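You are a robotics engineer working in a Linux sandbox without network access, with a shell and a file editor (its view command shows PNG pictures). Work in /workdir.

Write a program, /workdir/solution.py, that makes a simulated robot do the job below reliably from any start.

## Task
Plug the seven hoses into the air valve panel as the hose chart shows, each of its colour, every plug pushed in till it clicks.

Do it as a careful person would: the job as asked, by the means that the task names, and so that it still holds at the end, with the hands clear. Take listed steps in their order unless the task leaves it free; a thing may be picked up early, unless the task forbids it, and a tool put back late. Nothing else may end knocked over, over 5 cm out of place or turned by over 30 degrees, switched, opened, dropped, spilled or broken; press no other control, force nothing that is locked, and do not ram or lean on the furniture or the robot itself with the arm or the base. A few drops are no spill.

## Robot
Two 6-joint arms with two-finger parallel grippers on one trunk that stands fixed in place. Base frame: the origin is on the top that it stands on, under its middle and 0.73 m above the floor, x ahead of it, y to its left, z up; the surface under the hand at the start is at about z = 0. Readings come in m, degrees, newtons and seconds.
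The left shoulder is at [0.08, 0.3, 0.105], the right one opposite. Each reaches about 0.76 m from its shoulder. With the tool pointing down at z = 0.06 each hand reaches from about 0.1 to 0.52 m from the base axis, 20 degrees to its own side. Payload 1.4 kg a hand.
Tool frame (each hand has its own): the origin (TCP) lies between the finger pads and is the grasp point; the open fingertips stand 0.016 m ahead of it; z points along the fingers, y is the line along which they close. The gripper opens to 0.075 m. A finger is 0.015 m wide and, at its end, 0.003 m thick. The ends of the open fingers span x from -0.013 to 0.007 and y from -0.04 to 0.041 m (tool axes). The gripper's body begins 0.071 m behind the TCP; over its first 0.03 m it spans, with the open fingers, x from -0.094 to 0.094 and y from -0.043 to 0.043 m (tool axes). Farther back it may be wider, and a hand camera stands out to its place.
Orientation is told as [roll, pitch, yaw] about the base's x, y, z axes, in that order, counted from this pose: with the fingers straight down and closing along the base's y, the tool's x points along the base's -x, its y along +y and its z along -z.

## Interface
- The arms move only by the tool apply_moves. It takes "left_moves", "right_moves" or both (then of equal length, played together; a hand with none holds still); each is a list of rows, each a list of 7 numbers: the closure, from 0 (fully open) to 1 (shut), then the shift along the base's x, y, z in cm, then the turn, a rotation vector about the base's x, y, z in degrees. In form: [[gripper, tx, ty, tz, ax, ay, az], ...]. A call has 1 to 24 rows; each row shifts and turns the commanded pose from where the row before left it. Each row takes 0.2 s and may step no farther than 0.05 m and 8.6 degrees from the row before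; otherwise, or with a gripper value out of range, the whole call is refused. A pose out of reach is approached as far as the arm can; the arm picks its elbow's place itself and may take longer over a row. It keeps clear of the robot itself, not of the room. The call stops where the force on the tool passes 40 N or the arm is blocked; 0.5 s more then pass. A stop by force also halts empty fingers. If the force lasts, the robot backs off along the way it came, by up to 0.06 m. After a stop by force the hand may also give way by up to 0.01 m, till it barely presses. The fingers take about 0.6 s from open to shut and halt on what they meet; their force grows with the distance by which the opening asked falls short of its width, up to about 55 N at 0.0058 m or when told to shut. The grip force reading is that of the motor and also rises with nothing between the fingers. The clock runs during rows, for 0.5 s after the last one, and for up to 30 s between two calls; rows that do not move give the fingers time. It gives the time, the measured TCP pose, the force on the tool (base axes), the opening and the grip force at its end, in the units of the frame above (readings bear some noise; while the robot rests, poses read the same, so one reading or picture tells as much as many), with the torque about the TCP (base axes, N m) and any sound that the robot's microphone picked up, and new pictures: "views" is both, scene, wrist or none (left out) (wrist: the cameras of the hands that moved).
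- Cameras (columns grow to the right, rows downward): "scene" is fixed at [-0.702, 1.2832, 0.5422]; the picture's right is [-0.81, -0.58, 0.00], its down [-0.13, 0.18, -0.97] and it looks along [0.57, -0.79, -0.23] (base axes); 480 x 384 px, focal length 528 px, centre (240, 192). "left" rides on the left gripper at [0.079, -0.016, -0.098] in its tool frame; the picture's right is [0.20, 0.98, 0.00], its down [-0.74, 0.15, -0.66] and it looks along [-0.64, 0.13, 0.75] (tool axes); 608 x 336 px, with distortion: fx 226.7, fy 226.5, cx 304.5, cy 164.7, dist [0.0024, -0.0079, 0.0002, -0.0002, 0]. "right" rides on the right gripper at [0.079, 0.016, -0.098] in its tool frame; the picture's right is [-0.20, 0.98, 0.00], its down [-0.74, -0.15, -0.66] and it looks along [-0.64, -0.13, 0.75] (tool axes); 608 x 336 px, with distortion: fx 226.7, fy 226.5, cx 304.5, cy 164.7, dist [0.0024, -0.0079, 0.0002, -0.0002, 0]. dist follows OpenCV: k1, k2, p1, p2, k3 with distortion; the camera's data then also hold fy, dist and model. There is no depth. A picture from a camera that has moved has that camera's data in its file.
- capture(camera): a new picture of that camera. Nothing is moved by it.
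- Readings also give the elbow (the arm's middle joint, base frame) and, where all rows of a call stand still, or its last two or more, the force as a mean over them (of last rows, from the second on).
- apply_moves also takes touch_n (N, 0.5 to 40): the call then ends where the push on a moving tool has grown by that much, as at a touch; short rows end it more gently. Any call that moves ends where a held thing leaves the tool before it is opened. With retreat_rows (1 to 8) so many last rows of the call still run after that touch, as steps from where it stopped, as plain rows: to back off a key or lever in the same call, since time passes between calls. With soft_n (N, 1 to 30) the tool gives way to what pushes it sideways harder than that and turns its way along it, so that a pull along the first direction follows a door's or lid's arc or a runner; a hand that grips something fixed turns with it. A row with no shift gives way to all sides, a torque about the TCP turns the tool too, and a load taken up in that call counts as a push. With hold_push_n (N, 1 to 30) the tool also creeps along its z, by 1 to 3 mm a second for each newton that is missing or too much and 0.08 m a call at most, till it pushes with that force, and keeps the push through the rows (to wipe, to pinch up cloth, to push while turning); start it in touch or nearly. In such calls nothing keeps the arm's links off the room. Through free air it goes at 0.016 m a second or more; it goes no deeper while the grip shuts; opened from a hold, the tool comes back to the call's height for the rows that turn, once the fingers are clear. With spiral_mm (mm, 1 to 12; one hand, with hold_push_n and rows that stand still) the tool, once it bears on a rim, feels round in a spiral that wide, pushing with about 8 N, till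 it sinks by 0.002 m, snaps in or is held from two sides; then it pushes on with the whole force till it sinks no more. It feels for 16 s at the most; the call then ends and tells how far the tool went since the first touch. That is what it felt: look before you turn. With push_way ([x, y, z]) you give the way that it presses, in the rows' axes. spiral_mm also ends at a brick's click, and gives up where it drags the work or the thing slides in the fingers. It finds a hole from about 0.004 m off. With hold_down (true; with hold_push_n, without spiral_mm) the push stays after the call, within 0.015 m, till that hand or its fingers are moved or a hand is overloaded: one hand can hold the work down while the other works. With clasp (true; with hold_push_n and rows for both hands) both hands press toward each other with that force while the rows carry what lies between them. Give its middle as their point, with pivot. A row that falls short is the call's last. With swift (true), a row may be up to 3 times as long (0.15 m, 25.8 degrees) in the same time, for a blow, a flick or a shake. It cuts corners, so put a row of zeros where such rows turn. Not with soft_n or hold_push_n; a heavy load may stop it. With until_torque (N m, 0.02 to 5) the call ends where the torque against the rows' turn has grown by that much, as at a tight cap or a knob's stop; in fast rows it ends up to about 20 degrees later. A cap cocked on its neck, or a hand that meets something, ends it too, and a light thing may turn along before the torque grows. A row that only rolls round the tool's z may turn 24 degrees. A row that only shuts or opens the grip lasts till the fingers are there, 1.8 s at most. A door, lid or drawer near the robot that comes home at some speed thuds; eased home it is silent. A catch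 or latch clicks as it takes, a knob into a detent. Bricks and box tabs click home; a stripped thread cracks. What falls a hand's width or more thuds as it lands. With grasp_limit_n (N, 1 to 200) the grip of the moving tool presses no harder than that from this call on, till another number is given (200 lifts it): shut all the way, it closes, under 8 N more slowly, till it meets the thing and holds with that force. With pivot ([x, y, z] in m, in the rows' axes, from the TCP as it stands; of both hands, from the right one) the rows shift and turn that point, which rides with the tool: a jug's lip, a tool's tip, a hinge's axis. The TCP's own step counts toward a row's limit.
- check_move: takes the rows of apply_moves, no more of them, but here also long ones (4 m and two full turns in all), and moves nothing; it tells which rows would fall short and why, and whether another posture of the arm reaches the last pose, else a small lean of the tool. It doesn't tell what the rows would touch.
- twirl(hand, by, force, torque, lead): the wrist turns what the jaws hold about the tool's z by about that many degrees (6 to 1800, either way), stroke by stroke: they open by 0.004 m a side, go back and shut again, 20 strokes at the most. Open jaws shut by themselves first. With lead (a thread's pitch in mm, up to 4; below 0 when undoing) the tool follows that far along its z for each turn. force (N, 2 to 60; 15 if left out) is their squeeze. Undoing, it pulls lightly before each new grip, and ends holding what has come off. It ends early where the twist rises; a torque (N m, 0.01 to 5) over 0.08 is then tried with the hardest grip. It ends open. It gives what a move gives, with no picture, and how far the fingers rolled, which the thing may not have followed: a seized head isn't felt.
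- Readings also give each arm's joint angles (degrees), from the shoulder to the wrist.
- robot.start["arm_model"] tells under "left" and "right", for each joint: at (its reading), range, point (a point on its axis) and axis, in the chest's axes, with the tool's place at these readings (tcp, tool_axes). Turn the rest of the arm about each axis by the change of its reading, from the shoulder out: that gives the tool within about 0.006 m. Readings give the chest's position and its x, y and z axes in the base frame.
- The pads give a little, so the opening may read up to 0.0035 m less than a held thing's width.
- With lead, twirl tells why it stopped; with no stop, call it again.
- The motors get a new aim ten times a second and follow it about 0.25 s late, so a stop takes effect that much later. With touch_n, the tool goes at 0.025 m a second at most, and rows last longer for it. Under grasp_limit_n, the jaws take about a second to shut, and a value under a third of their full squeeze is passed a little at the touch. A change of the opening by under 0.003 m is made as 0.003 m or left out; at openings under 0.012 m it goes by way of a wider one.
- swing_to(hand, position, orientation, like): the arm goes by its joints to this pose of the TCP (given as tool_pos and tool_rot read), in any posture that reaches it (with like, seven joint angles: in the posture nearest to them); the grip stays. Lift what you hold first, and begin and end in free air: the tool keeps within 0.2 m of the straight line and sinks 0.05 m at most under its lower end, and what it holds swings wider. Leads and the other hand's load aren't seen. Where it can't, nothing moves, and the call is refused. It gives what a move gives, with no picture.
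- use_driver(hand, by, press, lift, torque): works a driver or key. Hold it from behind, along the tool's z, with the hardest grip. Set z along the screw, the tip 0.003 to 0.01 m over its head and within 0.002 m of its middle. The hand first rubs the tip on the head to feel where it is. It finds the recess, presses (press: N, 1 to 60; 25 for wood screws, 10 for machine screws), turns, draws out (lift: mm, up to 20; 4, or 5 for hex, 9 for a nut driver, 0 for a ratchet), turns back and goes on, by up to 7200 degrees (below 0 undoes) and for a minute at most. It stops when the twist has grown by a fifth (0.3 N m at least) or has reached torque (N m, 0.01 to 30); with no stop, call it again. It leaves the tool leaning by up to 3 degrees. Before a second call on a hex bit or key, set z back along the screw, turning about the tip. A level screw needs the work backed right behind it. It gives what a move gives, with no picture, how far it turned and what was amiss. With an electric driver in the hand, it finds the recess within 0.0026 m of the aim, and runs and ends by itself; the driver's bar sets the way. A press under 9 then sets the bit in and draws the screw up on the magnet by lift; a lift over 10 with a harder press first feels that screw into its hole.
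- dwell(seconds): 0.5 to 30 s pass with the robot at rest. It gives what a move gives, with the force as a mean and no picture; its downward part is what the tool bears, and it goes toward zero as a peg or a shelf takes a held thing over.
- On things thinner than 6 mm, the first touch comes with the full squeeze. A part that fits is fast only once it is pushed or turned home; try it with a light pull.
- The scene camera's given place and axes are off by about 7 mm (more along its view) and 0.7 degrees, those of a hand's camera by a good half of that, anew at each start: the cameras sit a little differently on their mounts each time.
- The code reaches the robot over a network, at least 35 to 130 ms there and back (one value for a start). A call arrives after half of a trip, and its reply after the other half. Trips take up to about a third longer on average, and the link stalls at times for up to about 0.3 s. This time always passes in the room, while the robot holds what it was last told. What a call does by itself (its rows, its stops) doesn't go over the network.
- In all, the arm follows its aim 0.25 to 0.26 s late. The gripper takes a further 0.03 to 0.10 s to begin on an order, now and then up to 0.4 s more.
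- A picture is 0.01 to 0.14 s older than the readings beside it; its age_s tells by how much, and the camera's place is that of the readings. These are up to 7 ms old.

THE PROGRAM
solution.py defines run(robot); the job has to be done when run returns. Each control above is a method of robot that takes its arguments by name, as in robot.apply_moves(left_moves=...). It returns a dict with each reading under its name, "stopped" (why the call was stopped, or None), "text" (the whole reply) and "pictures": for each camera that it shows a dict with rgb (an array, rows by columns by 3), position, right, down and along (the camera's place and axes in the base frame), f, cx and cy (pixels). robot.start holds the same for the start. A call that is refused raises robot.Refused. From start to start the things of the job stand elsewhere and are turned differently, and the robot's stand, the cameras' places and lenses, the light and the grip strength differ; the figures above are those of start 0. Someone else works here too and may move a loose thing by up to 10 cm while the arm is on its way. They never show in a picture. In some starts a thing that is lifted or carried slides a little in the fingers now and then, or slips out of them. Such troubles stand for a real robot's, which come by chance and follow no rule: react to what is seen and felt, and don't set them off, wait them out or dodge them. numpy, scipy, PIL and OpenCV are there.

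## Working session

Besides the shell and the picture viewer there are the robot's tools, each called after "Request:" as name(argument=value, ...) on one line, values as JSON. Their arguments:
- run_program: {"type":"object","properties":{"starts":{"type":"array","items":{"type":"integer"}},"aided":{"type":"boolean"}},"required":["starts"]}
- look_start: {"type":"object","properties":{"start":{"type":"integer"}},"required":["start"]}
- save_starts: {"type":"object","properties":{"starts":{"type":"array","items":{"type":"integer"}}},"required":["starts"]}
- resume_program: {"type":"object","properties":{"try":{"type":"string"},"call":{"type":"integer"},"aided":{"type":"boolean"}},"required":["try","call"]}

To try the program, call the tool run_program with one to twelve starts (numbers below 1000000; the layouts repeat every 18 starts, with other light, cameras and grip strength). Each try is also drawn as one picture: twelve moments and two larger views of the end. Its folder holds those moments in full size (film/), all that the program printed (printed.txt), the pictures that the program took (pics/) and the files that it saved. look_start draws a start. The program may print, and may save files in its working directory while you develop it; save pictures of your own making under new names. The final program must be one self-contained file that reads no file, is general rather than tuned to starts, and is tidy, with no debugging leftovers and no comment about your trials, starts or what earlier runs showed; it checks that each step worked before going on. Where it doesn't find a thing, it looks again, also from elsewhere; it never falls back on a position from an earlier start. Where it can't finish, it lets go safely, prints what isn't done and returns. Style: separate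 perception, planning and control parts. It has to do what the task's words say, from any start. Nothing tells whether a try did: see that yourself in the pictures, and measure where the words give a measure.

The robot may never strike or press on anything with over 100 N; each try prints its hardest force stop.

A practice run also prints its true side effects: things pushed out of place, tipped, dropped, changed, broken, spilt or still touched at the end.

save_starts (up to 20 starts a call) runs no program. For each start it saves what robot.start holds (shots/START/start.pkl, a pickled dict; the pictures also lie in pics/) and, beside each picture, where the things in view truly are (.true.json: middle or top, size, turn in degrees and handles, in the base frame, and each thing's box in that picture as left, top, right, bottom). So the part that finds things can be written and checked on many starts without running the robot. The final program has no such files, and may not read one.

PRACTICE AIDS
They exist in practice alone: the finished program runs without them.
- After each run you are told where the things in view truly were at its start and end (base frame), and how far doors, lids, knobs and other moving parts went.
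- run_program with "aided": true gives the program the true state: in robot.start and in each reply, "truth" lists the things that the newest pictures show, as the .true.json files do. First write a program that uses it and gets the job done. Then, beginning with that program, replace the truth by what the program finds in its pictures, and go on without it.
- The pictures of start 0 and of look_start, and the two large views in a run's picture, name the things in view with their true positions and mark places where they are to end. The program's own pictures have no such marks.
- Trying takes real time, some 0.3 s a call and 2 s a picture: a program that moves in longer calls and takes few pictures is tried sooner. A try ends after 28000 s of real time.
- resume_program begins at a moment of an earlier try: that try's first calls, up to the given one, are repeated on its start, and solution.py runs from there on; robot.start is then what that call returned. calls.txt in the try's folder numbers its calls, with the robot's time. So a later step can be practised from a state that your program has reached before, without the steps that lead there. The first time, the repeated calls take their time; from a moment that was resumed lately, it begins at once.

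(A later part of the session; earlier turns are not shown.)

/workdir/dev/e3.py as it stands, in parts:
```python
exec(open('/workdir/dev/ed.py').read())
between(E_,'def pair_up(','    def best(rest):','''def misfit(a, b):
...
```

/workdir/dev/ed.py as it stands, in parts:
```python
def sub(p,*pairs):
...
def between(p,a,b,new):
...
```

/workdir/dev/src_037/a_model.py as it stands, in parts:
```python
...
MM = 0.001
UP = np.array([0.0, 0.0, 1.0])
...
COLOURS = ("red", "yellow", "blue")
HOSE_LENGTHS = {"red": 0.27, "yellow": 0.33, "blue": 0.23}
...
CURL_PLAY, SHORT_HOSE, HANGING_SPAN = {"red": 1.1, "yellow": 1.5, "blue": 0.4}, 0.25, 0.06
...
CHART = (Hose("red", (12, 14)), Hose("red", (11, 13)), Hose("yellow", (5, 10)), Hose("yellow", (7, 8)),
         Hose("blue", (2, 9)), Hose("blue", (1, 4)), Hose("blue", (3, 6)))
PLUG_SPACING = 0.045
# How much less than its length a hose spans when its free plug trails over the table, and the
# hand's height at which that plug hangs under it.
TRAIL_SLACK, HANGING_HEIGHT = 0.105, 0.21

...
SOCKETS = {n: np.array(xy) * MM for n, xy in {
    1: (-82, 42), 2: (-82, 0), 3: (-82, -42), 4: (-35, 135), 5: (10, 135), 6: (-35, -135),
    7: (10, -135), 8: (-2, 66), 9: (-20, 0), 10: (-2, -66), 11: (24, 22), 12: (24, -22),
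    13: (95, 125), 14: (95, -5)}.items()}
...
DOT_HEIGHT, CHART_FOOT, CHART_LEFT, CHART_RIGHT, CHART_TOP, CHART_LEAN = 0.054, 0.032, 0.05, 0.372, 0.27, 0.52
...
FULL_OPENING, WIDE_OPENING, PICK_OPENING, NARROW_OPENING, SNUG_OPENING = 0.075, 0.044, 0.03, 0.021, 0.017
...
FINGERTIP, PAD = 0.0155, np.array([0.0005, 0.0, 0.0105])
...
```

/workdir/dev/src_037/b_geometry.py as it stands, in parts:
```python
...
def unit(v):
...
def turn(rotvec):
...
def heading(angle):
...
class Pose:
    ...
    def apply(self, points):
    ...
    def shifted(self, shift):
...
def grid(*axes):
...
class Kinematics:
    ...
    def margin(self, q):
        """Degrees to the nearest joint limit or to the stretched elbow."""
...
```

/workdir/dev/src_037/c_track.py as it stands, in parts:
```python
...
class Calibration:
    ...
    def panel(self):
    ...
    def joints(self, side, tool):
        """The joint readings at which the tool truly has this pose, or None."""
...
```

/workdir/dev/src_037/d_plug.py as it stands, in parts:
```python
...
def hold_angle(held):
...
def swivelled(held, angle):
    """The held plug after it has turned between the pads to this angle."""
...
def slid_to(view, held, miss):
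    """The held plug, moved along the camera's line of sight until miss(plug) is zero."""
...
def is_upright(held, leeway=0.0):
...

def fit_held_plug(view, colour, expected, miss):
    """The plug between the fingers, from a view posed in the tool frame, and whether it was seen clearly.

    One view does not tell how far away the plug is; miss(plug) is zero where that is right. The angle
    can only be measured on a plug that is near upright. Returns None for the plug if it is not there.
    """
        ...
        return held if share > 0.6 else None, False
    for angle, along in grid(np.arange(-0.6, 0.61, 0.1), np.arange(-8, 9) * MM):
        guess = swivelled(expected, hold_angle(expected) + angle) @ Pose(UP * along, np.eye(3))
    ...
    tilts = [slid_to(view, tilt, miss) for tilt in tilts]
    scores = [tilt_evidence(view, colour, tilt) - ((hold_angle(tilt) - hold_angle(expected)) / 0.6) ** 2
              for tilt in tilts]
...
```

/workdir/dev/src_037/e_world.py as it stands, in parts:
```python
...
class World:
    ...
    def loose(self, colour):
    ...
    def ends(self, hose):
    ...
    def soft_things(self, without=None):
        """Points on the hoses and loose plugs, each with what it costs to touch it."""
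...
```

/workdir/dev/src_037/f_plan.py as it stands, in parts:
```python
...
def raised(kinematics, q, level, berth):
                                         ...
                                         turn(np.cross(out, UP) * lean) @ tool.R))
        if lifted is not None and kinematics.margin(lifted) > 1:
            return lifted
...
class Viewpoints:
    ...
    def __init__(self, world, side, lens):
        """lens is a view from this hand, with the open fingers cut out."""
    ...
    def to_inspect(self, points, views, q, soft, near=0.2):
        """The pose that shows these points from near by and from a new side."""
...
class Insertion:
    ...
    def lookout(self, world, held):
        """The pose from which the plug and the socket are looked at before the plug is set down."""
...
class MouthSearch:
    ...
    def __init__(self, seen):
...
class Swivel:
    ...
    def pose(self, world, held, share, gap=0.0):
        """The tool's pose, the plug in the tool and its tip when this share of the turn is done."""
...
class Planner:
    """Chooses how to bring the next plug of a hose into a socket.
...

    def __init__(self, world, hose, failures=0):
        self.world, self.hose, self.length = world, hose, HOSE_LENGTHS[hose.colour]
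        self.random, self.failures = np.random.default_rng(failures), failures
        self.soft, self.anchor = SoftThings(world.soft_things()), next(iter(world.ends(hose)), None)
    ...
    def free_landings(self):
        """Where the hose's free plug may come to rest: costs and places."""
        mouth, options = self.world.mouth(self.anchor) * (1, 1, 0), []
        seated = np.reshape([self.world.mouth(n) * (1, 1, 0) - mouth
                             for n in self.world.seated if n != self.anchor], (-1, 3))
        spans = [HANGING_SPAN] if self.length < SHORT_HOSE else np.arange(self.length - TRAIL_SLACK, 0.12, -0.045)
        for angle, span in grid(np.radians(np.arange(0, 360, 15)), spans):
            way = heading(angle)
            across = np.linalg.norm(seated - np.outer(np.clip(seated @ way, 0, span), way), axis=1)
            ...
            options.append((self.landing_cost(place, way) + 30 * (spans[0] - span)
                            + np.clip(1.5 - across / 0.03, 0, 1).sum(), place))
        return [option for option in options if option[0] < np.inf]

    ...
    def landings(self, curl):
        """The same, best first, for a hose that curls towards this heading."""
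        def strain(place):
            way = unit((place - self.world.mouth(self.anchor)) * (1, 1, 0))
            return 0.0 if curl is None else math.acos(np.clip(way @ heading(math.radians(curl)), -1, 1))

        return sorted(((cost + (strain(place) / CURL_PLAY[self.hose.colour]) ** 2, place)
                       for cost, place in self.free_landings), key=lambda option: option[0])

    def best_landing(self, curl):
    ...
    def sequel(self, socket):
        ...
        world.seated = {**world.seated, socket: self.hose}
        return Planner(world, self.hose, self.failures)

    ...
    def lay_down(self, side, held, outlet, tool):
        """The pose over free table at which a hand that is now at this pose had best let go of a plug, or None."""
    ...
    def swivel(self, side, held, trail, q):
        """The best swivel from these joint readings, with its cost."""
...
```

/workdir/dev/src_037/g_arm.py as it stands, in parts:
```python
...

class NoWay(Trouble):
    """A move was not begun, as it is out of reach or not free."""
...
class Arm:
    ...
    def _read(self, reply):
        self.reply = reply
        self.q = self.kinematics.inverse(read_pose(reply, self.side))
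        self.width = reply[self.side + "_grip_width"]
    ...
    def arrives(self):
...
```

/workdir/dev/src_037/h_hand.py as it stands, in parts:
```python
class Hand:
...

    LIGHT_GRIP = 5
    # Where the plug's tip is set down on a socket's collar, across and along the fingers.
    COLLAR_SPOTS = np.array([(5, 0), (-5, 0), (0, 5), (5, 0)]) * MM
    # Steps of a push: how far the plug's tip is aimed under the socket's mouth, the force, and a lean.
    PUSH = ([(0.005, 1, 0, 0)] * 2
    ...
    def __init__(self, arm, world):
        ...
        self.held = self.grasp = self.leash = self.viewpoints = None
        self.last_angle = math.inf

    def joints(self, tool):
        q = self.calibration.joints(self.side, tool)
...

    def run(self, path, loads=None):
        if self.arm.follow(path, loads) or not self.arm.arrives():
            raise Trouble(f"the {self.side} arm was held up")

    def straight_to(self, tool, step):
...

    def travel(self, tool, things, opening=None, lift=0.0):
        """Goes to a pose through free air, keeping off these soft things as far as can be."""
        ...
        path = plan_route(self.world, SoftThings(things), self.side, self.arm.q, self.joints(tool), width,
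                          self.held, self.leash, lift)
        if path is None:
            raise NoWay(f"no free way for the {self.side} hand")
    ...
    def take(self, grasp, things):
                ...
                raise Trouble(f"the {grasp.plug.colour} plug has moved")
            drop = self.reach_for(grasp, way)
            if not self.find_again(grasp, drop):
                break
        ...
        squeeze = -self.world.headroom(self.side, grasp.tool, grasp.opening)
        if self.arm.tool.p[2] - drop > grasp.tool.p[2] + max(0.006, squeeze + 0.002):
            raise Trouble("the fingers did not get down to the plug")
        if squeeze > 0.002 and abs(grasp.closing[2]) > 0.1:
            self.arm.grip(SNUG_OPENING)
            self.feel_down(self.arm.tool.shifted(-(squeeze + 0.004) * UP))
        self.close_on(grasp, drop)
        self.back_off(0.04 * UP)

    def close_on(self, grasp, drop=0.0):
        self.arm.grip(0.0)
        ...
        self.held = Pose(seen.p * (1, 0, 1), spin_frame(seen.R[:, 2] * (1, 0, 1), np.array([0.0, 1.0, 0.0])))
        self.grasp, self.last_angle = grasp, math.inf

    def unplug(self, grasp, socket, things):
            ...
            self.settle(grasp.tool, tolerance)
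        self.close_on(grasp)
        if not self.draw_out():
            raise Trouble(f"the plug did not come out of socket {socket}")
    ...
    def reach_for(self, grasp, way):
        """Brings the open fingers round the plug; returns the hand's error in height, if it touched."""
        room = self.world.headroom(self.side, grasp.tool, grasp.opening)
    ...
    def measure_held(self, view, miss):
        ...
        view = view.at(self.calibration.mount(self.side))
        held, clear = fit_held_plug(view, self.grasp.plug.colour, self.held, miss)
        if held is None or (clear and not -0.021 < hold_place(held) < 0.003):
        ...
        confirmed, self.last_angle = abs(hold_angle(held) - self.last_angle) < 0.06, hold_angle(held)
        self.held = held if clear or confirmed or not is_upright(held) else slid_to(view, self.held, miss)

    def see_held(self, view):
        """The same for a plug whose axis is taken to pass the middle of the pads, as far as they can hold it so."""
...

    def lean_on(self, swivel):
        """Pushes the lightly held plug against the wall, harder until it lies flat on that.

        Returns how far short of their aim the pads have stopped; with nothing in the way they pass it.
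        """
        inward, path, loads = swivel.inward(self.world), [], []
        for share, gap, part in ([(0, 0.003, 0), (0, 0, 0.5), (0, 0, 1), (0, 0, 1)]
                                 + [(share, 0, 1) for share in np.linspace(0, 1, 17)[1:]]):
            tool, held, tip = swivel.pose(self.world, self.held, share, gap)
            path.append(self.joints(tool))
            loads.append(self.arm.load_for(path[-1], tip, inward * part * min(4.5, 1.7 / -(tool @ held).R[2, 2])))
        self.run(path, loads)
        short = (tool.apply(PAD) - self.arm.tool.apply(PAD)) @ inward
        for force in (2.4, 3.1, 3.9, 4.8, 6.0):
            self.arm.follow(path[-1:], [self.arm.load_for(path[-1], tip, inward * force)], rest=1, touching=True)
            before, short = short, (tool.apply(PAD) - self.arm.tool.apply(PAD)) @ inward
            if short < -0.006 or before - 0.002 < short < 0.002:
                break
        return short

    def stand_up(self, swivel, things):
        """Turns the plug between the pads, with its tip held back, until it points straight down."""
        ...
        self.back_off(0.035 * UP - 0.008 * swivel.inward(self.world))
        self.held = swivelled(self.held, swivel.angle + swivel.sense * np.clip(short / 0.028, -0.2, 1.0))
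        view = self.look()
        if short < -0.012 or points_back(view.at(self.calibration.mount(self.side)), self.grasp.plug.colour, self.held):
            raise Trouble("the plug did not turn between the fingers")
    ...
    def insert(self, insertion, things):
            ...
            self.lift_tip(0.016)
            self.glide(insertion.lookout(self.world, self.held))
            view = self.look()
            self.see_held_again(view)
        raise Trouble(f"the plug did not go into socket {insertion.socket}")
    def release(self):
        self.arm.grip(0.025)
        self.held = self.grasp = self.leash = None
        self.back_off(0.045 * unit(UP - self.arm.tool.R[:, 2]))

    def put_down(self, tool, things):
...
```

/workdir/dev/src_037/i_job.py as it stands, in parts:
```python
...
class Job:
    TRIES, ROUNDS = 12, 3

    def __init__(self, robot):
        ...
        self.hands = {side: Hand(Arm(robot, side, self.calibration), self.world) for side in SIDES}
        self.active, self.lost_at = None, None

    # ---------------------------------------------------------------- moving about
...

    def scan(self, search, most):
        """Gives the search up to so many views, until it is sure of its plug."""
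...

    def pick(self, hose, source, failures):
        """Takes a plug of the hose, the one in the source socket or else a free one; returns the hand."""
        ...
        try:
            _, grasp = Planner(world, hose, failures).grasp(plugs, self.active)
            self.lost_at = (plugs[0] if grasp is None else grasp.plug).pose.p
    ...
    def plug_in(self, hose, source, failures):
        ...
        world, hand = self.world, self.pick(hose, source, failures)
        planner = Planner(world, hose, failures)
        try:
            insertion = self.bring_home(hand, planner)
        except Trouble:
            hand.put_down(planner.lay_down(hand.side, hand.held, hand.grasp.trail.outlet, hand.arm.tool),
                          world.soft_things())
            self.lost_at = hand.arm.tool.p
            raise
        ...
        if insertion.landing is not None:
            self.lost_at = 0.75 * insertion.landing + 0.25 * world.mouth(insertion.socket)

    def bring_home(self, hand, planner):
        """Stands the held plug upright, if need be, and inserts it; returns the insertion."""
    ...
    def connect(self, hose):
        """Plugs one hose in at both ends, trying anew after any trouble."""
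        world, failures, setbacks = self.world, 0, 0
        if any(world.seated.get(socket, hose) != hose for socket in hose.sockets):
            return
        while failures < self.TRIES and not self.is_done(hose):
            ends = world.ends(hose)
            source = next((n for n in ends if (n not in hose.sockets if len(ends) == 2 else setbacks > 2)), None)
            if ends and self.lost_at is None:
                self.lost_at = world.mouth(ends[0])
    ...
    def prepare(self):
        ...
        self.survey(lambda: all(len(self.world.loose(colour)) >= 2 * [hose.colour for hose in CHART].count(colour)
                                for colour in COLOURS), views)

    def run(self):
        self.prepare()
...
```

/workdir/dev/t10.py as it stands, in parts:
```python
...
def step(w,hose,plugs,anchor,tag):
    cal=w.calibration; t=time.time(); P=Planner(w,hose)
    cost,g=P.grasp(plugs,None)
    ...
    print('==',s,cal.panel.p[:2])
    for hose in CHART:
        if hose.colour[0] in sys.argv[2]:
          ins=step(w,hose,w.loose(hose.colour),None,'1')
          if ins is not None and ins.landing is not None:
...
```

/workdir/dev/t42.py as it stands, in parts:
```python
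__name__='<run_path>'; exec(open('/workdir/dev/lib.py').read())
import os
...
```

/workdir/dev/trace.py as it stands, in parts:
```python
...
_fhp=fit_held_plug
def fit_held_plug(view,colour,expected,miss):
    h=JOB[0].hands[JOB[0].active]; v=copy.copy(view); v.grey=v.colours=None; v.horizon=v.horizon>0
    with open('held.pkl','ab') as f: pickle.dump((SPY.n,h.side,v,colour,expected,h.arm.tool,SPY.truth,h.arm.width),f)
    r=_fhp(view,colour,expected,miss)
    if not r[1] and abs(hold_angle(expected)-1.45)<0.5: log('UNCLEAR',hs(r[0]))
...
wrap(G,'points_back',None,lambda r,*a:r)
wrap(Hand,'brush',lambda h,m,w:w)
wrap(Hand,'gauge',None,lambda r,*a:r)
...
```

```bash
cd /workdir && grep -c "out of reach" runs/038_*/dev.txt | sed 's/.*start//; s/.dev.txt//' | tr '\n' ' '; cp -r src dev/src_038 && python3 - <<'E'
exec(open('/workdir/dev/ed.py').read())
# held plug: prior width
sub(Dd,'''def fit_held_plug(view, colour, expected, miss):''','''def fit_held_plug(view, colour, expected, miss, leeway):''',
'''can only be measured on a plug that is near upright. Returns None for the plug if it is not there.''',
'''can only be measured on a plug that is near upright, and is sought within about the leeway. Returns
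    None for the plug if it is not there.''',
'''grid(np.arange(-0.6, 0.61, 0.1), np.arange(-8, 9) * MM)''','''grid(np.arange(-leeway, leeway + 0.01, 0.1), np.arange(-8, 9) * MM)''',
'''hold_angle(expected)) / 0.6) ** 2''','''hold_angle(expected)) / leeway) ** 2''')
sub(G,'''class NoWay(Trouble):''','''class HeldUp(Trouble):
    """A move did not get through, as when a hose has caught on the hand."""


class NoWay(Trouble):''',
'''        self.reply = reply
        self.q =''','''        self.reply, self.time = reply, reply["time_s"]
        self.q =''')
sub(H,'''    LIGHT_GRIP = 5
''','''    LIGHT_GRIP = 5
    # By how much the angle of a held plug may be off: if it is known, if it is reckoned, and after a miss.
    KNOWN, RECKONED, DOUBTED = 0.2, 0.4, 0.6
''',
'''        self.last_angle = math.inf

''','''        self.last_angle, self.leeway, self.among_loops = math.inf, self.DOUBTED, False

''',
'''    def run(self, path, loads=None):
        if self.arm.follow(path, loads) or not self.arm.arrives():
            raise Trouble(f"the {self.side} arm was held up")
''','''    def run(self, path):
        """Follows a joint path through free air; where the arm is held up, it goes some of the way back."""
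        way = [self.arm.q] + path
        if self.arm.follow(path) or not self.arm.arrives():
            reached = np.abs(np.array(way) - self.arm.q).max(1).argmin()
            self.arm.follow(way[reached::-1][:6], touching=True)
            if self.held is None:
                self.withdraw()
            raise HeldUp(f"the {self.side} arm was held up")
''',
'''    def travel(self, tool, things, opening=None, lift=0.0):''','''    def withdraw(self, distance=0.08):
        """Draws the fingers back out of the hoses' loops; the next travel then begins by rising over them."""
        self.back_off(distance * unit(UP - self.arm.tool.R[:, 2]))
        self.among_loops = True

    def travel(self, tool, things, opening=None, lift=0.0):''',
'''                          self.held, self.leash, lift)
        if path is None:''','''                          self.held, self.leash, max(lift, LOOP_HEIGHT * self.among_loops))
        self.among_loops = False
        if path is None:''',
'''            drop = self.reach_for(grasp, way)
            if not self.find_again(grasp, drop):''','''            gap = self.reach_for(grasp, way)
            drop = gap if -0.003 < gap < 0.0055 and grasp.plug.pose.p[2] < 0.03 else 0.0
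            if not self.find_again(grasp, drop):''',
'''        if self.arm.tool.p[2] - drop > grasp.tool.p[2] + max(0.006, squeeze + 0.002):
            raise Trouble("the fingers did not get down to the plug")
        if squeeze > 0.002 and abs(grasp.closing[2]) > 0.1:
            self.arm.grip(SNUG_OPENING)
            self.feel_down(self.arm.tool.shifted(-(squeeze + 0.004) * UP))
        self.close_on(grasp, drop)
''','''        if gap - drop > 0.002 or (squeeze > 0.002 and abs(grasp.closing[2]) > 0.1):
            self.arm.grip(SNUG_OPENING)
            self.feel_down(self.arm.tool.shifted(-(max(0.0, self.arm.tool.p[2] - grasp.tool.p[2]) + 0.004) * UP))
        if self.arm.tool.p[2] - drop > grasp.tool.p[2] + max(0.007, squeeze + 0.002):
            raise Trouble("the fingers did not get down to the plug")
        self.close_on(grasp, self.RECKONED, drop)
''',
'''    def close_on(self, grasp, drop=0.0):''','''    def close_on(self, grasp, leeway, drop=0.0):''',
'''        self.grasp, self.last_angle = grasp, math.inf''','''        self.grasp, self.last_angle, self.leeway = grasp, math.inf, leeway''',
'''        self.close_on(grasp)
''','''        self.close_on(grasp, self.KNOWN)
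''',
'''returns the hand's error in height, if it touched."""''','''returns how far over the ground they seemed to be at a touch."""''',
'''self.grasp.plug.colour, self.held, miss)''','''self.grasp.plug.colour, self.held, miss, self.leeway)''',
'''not is_upright(held) else slid_to(view, self.held, miss)
''','''not is_upright(held) else slid_to(view, self.held, miss)
        self.leeway = self.KNOWN if clear else self.leeway
''',
'''            self.glide(insertion.lookout(self.world, self.held))
            view = self.look()
''','''            self.glide(insertion.lookout(self.world, self.held))
            view, self.leeway = self.look(), self.DOUBTED
''',
'''        self.held = self.grasp = self.leash = None
        self.back_off(0.045 * unit(UP - self.arm.tool.R[:, 2]))
''','''        self.held = self.grasp = self.leash = None
        self.withdraw()
''',
'''    def withdraw(self, distance=0.08):''','''    def withdraw(self):''',
'''self.back_off(distance * unit(''','''self.back_off(0.07 * unit(''',
'''        self.held = swivelled(self.held, swivel.angle + swivel.sense * np.clip(short / 0.028, -0.2, 1.0))
        view = self.look()
        if short < -0.012 or''','''        self.held = swivelled(self.held, swivel.angle + swivel.sense * np.clip(short / 0.02, -0.4, 1.0))
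        view, self.leeway = self.look(), self.RECKONED
        if short < -0.01 or''')
between(H,'''    def lean_on(self, swivel):''','''    def stand_up(''','''    def lean_on(self, swivel):
        """Pushes the lightly held plug against the wall, harder until the pads stand over its tip.

        Returns how far short of that they have stopped; with nothing in the way they go far past it.
        """
        inward, force, path, loads = swivel.inward(self.world), 1.7, [], []
        for share, gap, part in ([(0, 0.003, 0), (0, 0, 0.5), (0, 0, 1), (0, 0, 1)]
                                 + [(share, 0, 1) for share in np.linspace(0, 1, 17)[1:]]):
            tool, held, tip = swivel.pose(self.world, self.held, share, gap)
            path.append(self.joints(tool))
            loads.append(self.arm.load_for(path[-1], tip, inward * part * min(4.5, force / -(tool @ held).R[2, 2])))
        stopped = self.arm.follow(path, loads)
        while not stopped:
            short = (tool.apply(PAD) - self.arm.tool.apply(PAD)) @ inward + self.FLEX
            if short < 0.0013 or force > 6:
                return short
            force += np.clip(250 * short, 0.4, 1.0)
            stopped = self.arm.follow(path[-1:], [self.arm.load_for(path[-1], tip, inward * force)], 1, touching=True)
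        raise Trouble("the plug could not be turned")

''')
sub(H,'''    LIGHT_GRIP = 5
''','''    # The grip in which a plug can be turned, and how far the fingers give way in that turn.
    LIGHT_GRIP, FLEX = 5, 0.0025
''')
sub(A,'''# How much less than its length a hose spans when its free plug trails over the table, and the
# hand's height at which that plug hangs under it.
TRAIL_SLACK, HANGING_HEIGHT = 0.105, 0.21''','''# How much less than its length a hose spans when its free plug trails over the table, the hand's
# height at which that plug hangs under it, and the height at which the hand is over a seated hose.
TRAIL_SLACK, HANGING_HEIGHT, LOOP_HEIGHT = 0.105, 0.21, 0.19''')
sub(F,'''kinematics.margin(lifted) > 1:''','''kinematics.margin(lifted) > 2.5:''',
'''    def __init__(self, world, hose, failures=0):
        self.world, self.hose, self.length = world, hose, HOSE_LENGTHS[hose.colour]
''','''    def __init__(self, world, hose, failures, layouts=()):
        """layouts are the sockets and landings with which the hose has been begun in vain."""
        self.world, self.hose, self.length, self.layouts = world, hose, HOSE_LENGTHS[hose.colour], layouts
''',
'''        """Where the hose's free plug may come to rest: costs and places."""
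        mouth, options = self.world.mouth(self.anchor) * (1, 1, 0), []
''','''        """Where the hose's free plug may come to rest: costs and places.

        A long hose is best laid straight out to the side, where its plug stays off the panel if it springs back.
        """
        mouth, options = self.world.mouth(self.anchor) * (1, 1, 0), []
        outward = self.world.calibration.panel.R[:, 1] * np.sign(SOCKETS[self.anchor][1])
''',
'''                            + np.clip(1.5 - across / 0.03, 0, 1).sum(), place))''',
'''                            + np.clip(1.5 - across / 0.03, 0, 1).sum()
                            + 3 * (1 - way @ outward) * (self.length > SHORT_HOSE), place))''',
'''        def strain(place):
            way = unit((place - self.world.mouth(self.anchor)) * (1, 1, 0))
            return 0.0 if curl is None else math.acos(np.clip(way @ heading(math.radians(curl)), -1, 1))

        return sorted(((cost + (strain(place) / CURL_PLAY[self.hose.colour]) ** 2, place)
                       for cost, place in self.free_landings), key=lambda option: option[0])
''','''        def way(place):
            return unit((place - self.world.mouth(self.anchor)) * (1, 1, 0))

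        def extra(place):
            strain = 0.0 if curl is None else math.acos(np.clip(way(place) @ heading(math.radians(curl)), -1, 1))
            return (strain / CURL_PLAY[self.hose.colour]) ** 2 + sum(
                1 + 2 * math.exp(4 * (way(place) @ way(old) - 1)) for n, old in self.layouts if n == self.anchor)

        return sorted(((cost + extra(place), place) for cost, place in self.free_landings), key=lambda pair: pair[0])
''',
'''        return Planner(world, self.hose, self.failures)''','''        return Planner(world, self.hose, self.failures, self.layouts)''')
sub(I,'''    TRIES, ROUNDS = 12, 3
''','''    # How often a hose may fail in one round, and the seconds after which no more is tried.
    TRIES, ROUNDS, PATIENCE = 12, 3, 3600
''',
'''        self.active, self.lost_at = None, None
''','''        self.active, self.lost_at, self.layouts = None, None, []
''',
'''    def scan(self, search, most):''','''    def find_chart(self):
        """Looks behind the panel for the chart's dot, which tells how much room the hands have there."""
        places, views = self.calibration.panel.apply(grid([0.22], np.arange(0.04, 0.3, 0.04), [DOT_HEIGHT])), []
        while self.world.dot is None and len(views) < 3:
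            view = self.look_from_best(lambda poses, q, soft: poses.to_inspect(places, views, q, soft, 0.3),
                                       self.world.soft_things(), 0.0)
            if view is None:
                return
            views.append(view)
            self.note_lying(self.take_in(view))

    def scan(self, search, most):''',
'''                                for colour in COLOURS), views)
''','''                                for colour in COLOURS), views)
        self.find_chart()
''',
'''            _, grasp = Planner(world, hose, failures).grasp(plugs, self.active)''','''            _, grasp = self.planner(hose, failures).grasp(plugs, self.active)''',
'''    def pick(self, hose, source, failures):''','''    def planner(self, hose, failures):
        return Planner(self.world, hose, failures, () if self.world.ends(hose) else self.layouts)

    def pick(self, hose, source, failures):''',
'''        planner = Planner(world, hose, failures)
        try:
            insertion = self.bring_home(hand, planner)
        except Trouble:
            hand.put_down(planner.lay_down(hand.side, hand.held, hand.grasp.trail.outlet, hand.arm.tool),
                          world.soft_things())
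''','''        planner = self.planner(hose, failures)
        try:
            insertion = self.bring_home(hand, planner)
        except Trouble as trouble:
            hand.put_down(None if isinstance(trouble, HeldUp) else
                          planner.lay_down(hand.side, hand.held, hand.grasp.trail.outlet, hand.arm.tool),
                          world.soft_things())
''',
'''            self.lost_at = 0.75 * insertion.landing + 0.25 * world.mouth(insertion.socket)
''','''            self.lost_at = 0.75 * insertion.landing + 0.25 * world.mouth(insertion.socket)
            self.layouts.append((insertion.socket, insertion.landing))
''',
'''        world, failures, setbacks = self.world, 0, 0
''','''        world, failures, setbacks, self.layouts = self.world, 0, 0, []
''',
'''        while failures < self.TRIES and not self.is_done(hose):
''','''        while failures < self.TRIES and not self.is_done(hose):
            if max(hand.arm.time for hand in self.hands.values()) > self.PATIENCE:
                raise Trouble("the work has taken too long")
''',
'''            for hose in CHART:
                self.connect(hose)
''','''            given_up = []
            while left := [hose for hose in CHART if not self.is_done(hose) and hose not in given_up]:
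                self.connect(left[0])
                if not self.is_done(left[0]):
                    given_up.append(left[0])
''')
s=open('/workdir/dev/trace.py').read()
s=s.replace("def fit_held_plug(view,colour,expected,miss):","def fit_held_plug(view,colour,expected,miss,leeway):").replace("r=_fhp(view,colour,expected,miss)","r=_fhp(view,colour,expected,miss,leeway)")
s=s.replace("wrap(Hand,'brush'","_co=Hand.close_on\ndef _co2(h,*a):\n    try: _co(h,*a)\n    except Trouble: log('CLOSED w %.1f dz %.1f'%(h.arm.width*1000,(h.arm.tool.p-a[0].tool.p)[2]*1000)); raise\nHand.close_on=_co2\nwrap(Job,'find_chart',None,lambda r,j:j.world.dot is not None)\nwrap(Hand,'brush'")
open('/workdir/dev/trace.py','w').write(s)
E
sed -i 's/Planner(w,hose)/Planner(w,hose,0)/g' dev/t10.py dev/t31.py; python3 dev/undef.py; grep -n "def best_landing" -A3 src/f_plan.py; (python3 dev/t10.py v ry 0 1 3 5 9 10 > /tmp/o1.txt 2>&1 &) ; python3 dev/t10.py v ry 11 13 15 16 2 6 > /tmp/o2.txt 2>&1; sleep 20; cat /tmp/o1.txt /tmp/o2.txt | grep -v "^    2 y\|^    3" | cut -c1-140
```

```text
72:0 73:0 74:1 75:0 76:0 77:0 78:0 79:0 80:2 81:0 82:0 85:1 unused globals ['run']
unused methods []
long lines 8 lines 2807
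321:    def best_landing(self, curl):
322-        return min([self.NO_LANDING] + [cost for cost, _ in self.landings(curl)])
323-
324-    @functools.cache
== 11 [ 0.37 -0.08]
    1 r 9.9 l phi 160 lean 20  | W[ -5 162  12] 25>70 | ins 1 6.0 curl 150 land 135  14s
    2 r 3.3 r phi 170 lean 4 o30 touch 0.0 | W[-105  110   12] 25>80 sl 127 137 | ins 12 0.0 sl 132  2s
    1 r 6.1 l phi 160 lean 20  | W[ 18 162  12] 25>70 | ins 13 3.2 curl 90 land 90  2s
    2 r 4.6 l phi 160 lean 6 o30 touch 0.0 | W[107 144  12] 14>60 sl 128 144 | ins 11 2.5 sl 128 WIND 1s
    1 y 6.7 l phi 170 lean 10  | W[ -5 162  12] 25>80 | ins 5 4.3 curl 150 land 90  6s
    1 y 5.7 r phi 170 lean 10  | W[  18 -162   12] 25>80 | ins 7 2.8 curl 285 land 270  4s
== 13 [0.36 0.22]
    1 r 7.0 l phi 0 lean 5  | W[107 144  12] 25>80 | ins 13 4.6 curl 120 land 105  15s
    2 r 3.3 l phi 10 lean 4 o30 touch 0.0 | W[ 28 152  15] 40>80 sl 201 185 | ins 14 0.0 sl 93  2s
Traceback (most recent call last):
  File "/workdir/dev/t10.py", line 31, in <module>
    ins=step(w,hose,w.loose(hose.colour),None,'1')
  File "/workdir/dev/t10.py", line 6, in step
    cost,g=P.grasp(plugs,None)
           ~~~~~~~^^^^^^^^^^^^
  File "<string>", line 1913, in grasp
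ValueError: min() iterable argument is empty
```

```bash
cd /workdir && pkill -f t10.py; cat > dev/t43.py <<'E'
# plan the first plugs on real first checkpoints: t43.py COLOURS RUN...
__name__='<run_path>'; import sys; ARGS=sys.argv[1:]; sys.argv=['x','v']; exec(open('/workdir/dev/t10.py').read())
for d in ARGS[1:]:
    cks=sorted(glob.glob('/workdir/runs/%s/ck_*.pkl'%d.replace(':','_start')),key=lambda f:int(f.split('ck_')[1][:-4]))
    w=pickle.load(open(cks[0],'rb')).world; w.dot=pickle.load(open(cks[-1],'rb')).world.dot
    print('==',d,int(d.split(':')[1])%18,w.calibration.panel.p[:2],flush=True)
    for hose in CHART[:4]:
        if hose.colour[0] in ARGS[0] and w.loose(hose.colour): step(w,hose,w.loose(hose.colour),None,'1')
        for n in w.ends(hose): del w.seated[n]
        for n in hose.sockets: w.seated[n]=hose
        sys.stdout.flush()
E
(python3 dev/t43.py ry 038:72 038:73 038:74 038:78 038:79 038:81 > /tmp/o1.txt 2>&1 &) ; python3 dev/t43.py ry 038:76 038:77 038:82 038:85 036:69 036:70 > /tmp/o2.txt 2>&1; sleep 15; cat /tmp/o1.txt /tmp/o2.txt | cut -c1-140
```

```text
== 038:72 0 [ 0.37 -0.08]
    1 r 8.0 l phi 170 lean 10  | W[-72 162  12] 25>80 | ins 1 4.9 curl 105 land 120  16s
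    1 r 7.1 l phi 160 lean 20  | W[ 18 162  12] 25>70 | ins 13 2.9 curl 90 land 90  3s
    1 y 5.2 l phi 170 lean 10  | W[ -5 162  12] 25>80 | ins 5 3.1 curl 150 land 150  5s
    1 y 9.2 r phi 0 lean 2  | W[  18 -162   12] 25>80 | ins 7 4.8 curl 0 land 285  6s
== 038:73 1 [0.37 0.02]
    1 r 8.8 l phi 160 lean 20  | W[-27 162  12] 25>80 | ins 1 5.3 curl None land 90  17s
    1 r 6.7 l phi 160 lean 21  | W[107 144  12] 25>80 | ins 13 2.8 curl 60 land 75  4s
    1 y 4.4 l phi 170 lean 10  | W[ -5 162  12] 25>80 | ins 5 1.6 curl 120 land 105  6s
    1 y 6.8 r phi 170 lean 11  | W[  18 -162   12] 25>80 | ins 7 3.7 curl 315 land 300  4s
== 038:74 2 [0.37 0.02]
    1 r 6.8 l phi 170 lean 10  | W[ 18 162  12] 25>80 | ins 5 4.5 curl 75 land 90  17s
    1 r 4.6 l phi 170 lean 15  | W[ 82 144  12] 25>80 | ins 13 1.9 curl 75 land 90  3s
    1 y 3.8 l phi 10 lean 10  | W[ 18 162  12] 25>80 | ins 5 1.6 curl 120 land 90  6s
    1 y 6.3 r phi 170 lean 10  | W[  18 -162   12] 25>80 | ins 7 3.4 curl 300 land 285  4s
== 038:78 6 [0.37 0.02]
    1 r 7.7 l phi 0 lean 5  | W[107 144  12] 25>80 | ins 3 5.1 curl 255 land 240  18s
    1 r 4.9 l phi 170 lean 14  | W[107 144  12] 25>80 | ins 13 2.0 curl 75 land 90  3s
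    1 y 3.9 l phi 10 lean 10  | W[ 18 162  12] 25>80 | ins 5 1.6 curl 120 land 90  6s
    1 y 10.2 r phi 170 lean 11  | W[  18 -162   12] 25>80 | ins 7 4.4 curl 300 land 285  5s
== 038:79 7 [0.37 0.02]
    1 r 7.8 l phi 0 lean 4  | W[107 144  12] 25>90 | ins 5 6.4 curl 0 land 60  18s
    1 r 4.5 l phi 160 lean 20  | W[107 144  12] 25>80 | ins 13 2.0 curl 75 land 90  3s
    1 y 4.0 l phi 170 lean 10  | W[ -5 162  12] 25>80 | ins 5 1.7 curl 105 land 90  6s
    1 y 6.2 r phi 170 lean 10  | W[  18 -162   12] 25>80 | ins 7 3.4 curl 300 land 285  4s
== 038:81 9 [ 0.37 -0.03]
    1 r 9.1 l phi 170 lean 11  | W[ 18 162  12] 25>80 | ins 5 5.0 curl 60 land 75  17s
    1 r 5.8 l phi 170 lean 16  | W[ 18 162  12] 25>80 | ins 13 2.6 curl 75 land 90  2s
== 038:76 4 [0.37 0.02]
    1 r 7.1 l phi 170 lean 10  | W[ 18 162  12] 25>80 | ins 5 4.6 curl 60 land 75  16s
    1 y 4.1 l phi 10 lean 10  | W[ 18 162  12] 25>80 | ins 5 2.0 curl 120 land 90  6s
    1 y 6.0 r phi 170 lean 10  | W[  18 -162   12] 25>80 | ins 7 3.4 curl 300 land 285  4s
== 038:77 5 [0.36 0.12]
    1 r 7.6 l phi 0 lean 4  | W[107 144  12] 25>80 | ins 13 4.9 curl None land 75  18s
    1 r 4.9 l phi 0 lean 3  | W[107 144  12] 25>80 | ins 13 2.0 curl 105 land 90  4s
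    1 y 6.9 l phi 0 lean 11  | W[ 18 162  12] 25>80 | ins 5 1.5 curl 105 land 90  5s
    1 y 7.3 r phi 170 lean 10  | W[ -50 -162   12] 25>80 | ins 7 5.0 curl 255 land 225  3s
== 038:82 10 [ 0.36 -0.28]
    1 r 8.5 r phi -10 lean 10  | W[ 18 162  12] 25>80 | ins 5 5.3 curl 30 land 75  15s
    1 r 6.4 r phi -10 lean 31  | W[107 144  12] 25>80 | ins 13 2.1 curl 60 land 90  2s
    1 y 3.9 r phi 0 lean 1  | W[ 18 162  12] 25>80 | ins 5 1.7 curl 135 land 120  4s
    1 y 5.2 r phi 0 lean 4  | W[  18 -162   12] 25>80 | ins 7 2.7 curl 255 land 270  3s
== 038:85 13 [0.36 0.22]
    1 r 8.0 l phi 0 lean 5  | W[ 18 162  12] 25>80 | ins 6 4.9 curl 255 land 240  17s
    1 r 4.8 l phi 170 lean 13  | W[107 144  12] 25>80 | ins 13 2.1 curl 90 land 105  4s
    1 y 3.8 l phi 170 lean 10  | W[ -5 162  12] 25>80 | ins 5 1.6 curl 120 land 105  5s
    1 y 7.3 r phi 160 lean 21  | W[ -50 -162   12] 25>70 | ins 7 4.4 curl 270 land 240  3s
== 036:69 15 [0.37 0.07]
    1 r 7.8 l phi 0 lean 0  | W[ 18 162  12] 25>80 | ins 3 5.0 curl 255 land 240  18s
    1 r 4.7 l phi 170 lean 10  | W[107 144  12] 25>80 | ins 13 1.9 curl 75 land 90  3s
    1 y 4.0 l phi 0 lean 4  | W[ 18 162  12] 25>80 | ins 5 1.6 curl 120 land 90  5s
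    1 y 7.7 r phi 170 lean 10  | W[  18 -162   12] 25>80 | ins 7 5.0 curl 300 land 285  3s
== 036:70 16 [0.31 0.27]
    1 r 7.7 l phi 0 lean 4  | W[ 82 144  12] 25>80 | ins 5 5.2 curl 30 land 60  14s
    1 r 5.5 l phi 0 lean 11  | W[107 144  12] 25>80 | ins 13 2.6 curl 45 land 75  2s
    1 y 4.2 l phi 0 lean 4  | W[ 18 162  12] 25>80 | ins 5 1.6 curl 120 land 105  3s
    1 y 5.8 l phi 0 lean 3  | W[ -27 -162   12] 25>80 | ins 7 3.3 curl 255 land 270  4s
```

```bash
cd /workdir && ls && ls src dev && cat dev/mk.sh && wc -l src/*.py
```

```text
dev
pics
runs
shots
solution.py
src
start0
v
dev:
att.py
ba.py
ba2.py
ba3.py
ba4.py
base.py
blk.py
cals.pkl
cam.py
e1.py
e2.py
e3.py
e_drag.py
e_fric.py
e_lean.py
e_nudge.py
e_spiral.py
ed.py
err1.py
fing.py
first.pkl
fr.py
harness.py
heldset.pkl
kin.py
lg.sh
lib.py
map.py
meta.pkl
mk.sh
plugs.pkl
s2.sh
scans
selfcol.py
sh.sh
src_030
src_031
src_033
src_035
src_036
src_037
src_038
st1.py
st2.py
st3.py
st4.py
st5.py
t1.py
t10.py
t11.py
t12.py
t13.py
t14.py
t15.py
t16.py
t17.py
t18.py
t19.py
t2.py
t20.py
t21.py
t22.py
t23.py
t24.py
t25.py
t26.py
t27.py
t28.py
t29.py
t3.py
t30.py
t31.py
t32.py
t33.py
t34.py
t35.py
t36.py
t37.py
t38.py
t39.py
t4.py
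t40.py
t41.py
t42.py
t43.py
t5.py
t6.py
t7.py
t8.py
t9.py
tab.py
tab0.pkl
tab1.pkl
trace.py
traced.pkl
undef.py
x1.py
x10.py
x11.py
x12.py
x13.py
x2.py
x3.py
x4.py
x5.py
x6.py
x7.py
x8.py
x9.py
xlib.py

src:
a_model.py
b_geometry.py
c_track.py
d_plug.py
e_world.py
f_plan.py
g_arm.py
h_hand.py
i_job.py
#!/bin/bash
# mk.sh LIMIT [run call] : build solution.py with the tracer
cd /workdir; cat src/*.py dev/trace.py > solution.py
if [ -n "$2" ]; then echo "LIMIT=$1; RESUME=('$2',$3)" >> solution.py; else echo "LIMIT=$1; RESUME=None" >> solution.py; fi
python3 -c "import ast;ast.parse(open('/workdir/solution.py').read())"; python3 -m pyflakes src/../solution.py 2>/dev/null | grep undefined
exit 0
   101 src/a_model.py
   253 src/b_geometry.py
   335 src/c_track.py
   457 src/d_plug.py
   251 src/e_world.py
   532 src/f_plan.py
   162 src/g_arm.py
   377 src/h_hand.py
   339 src/i_job.py
  2807 total
```

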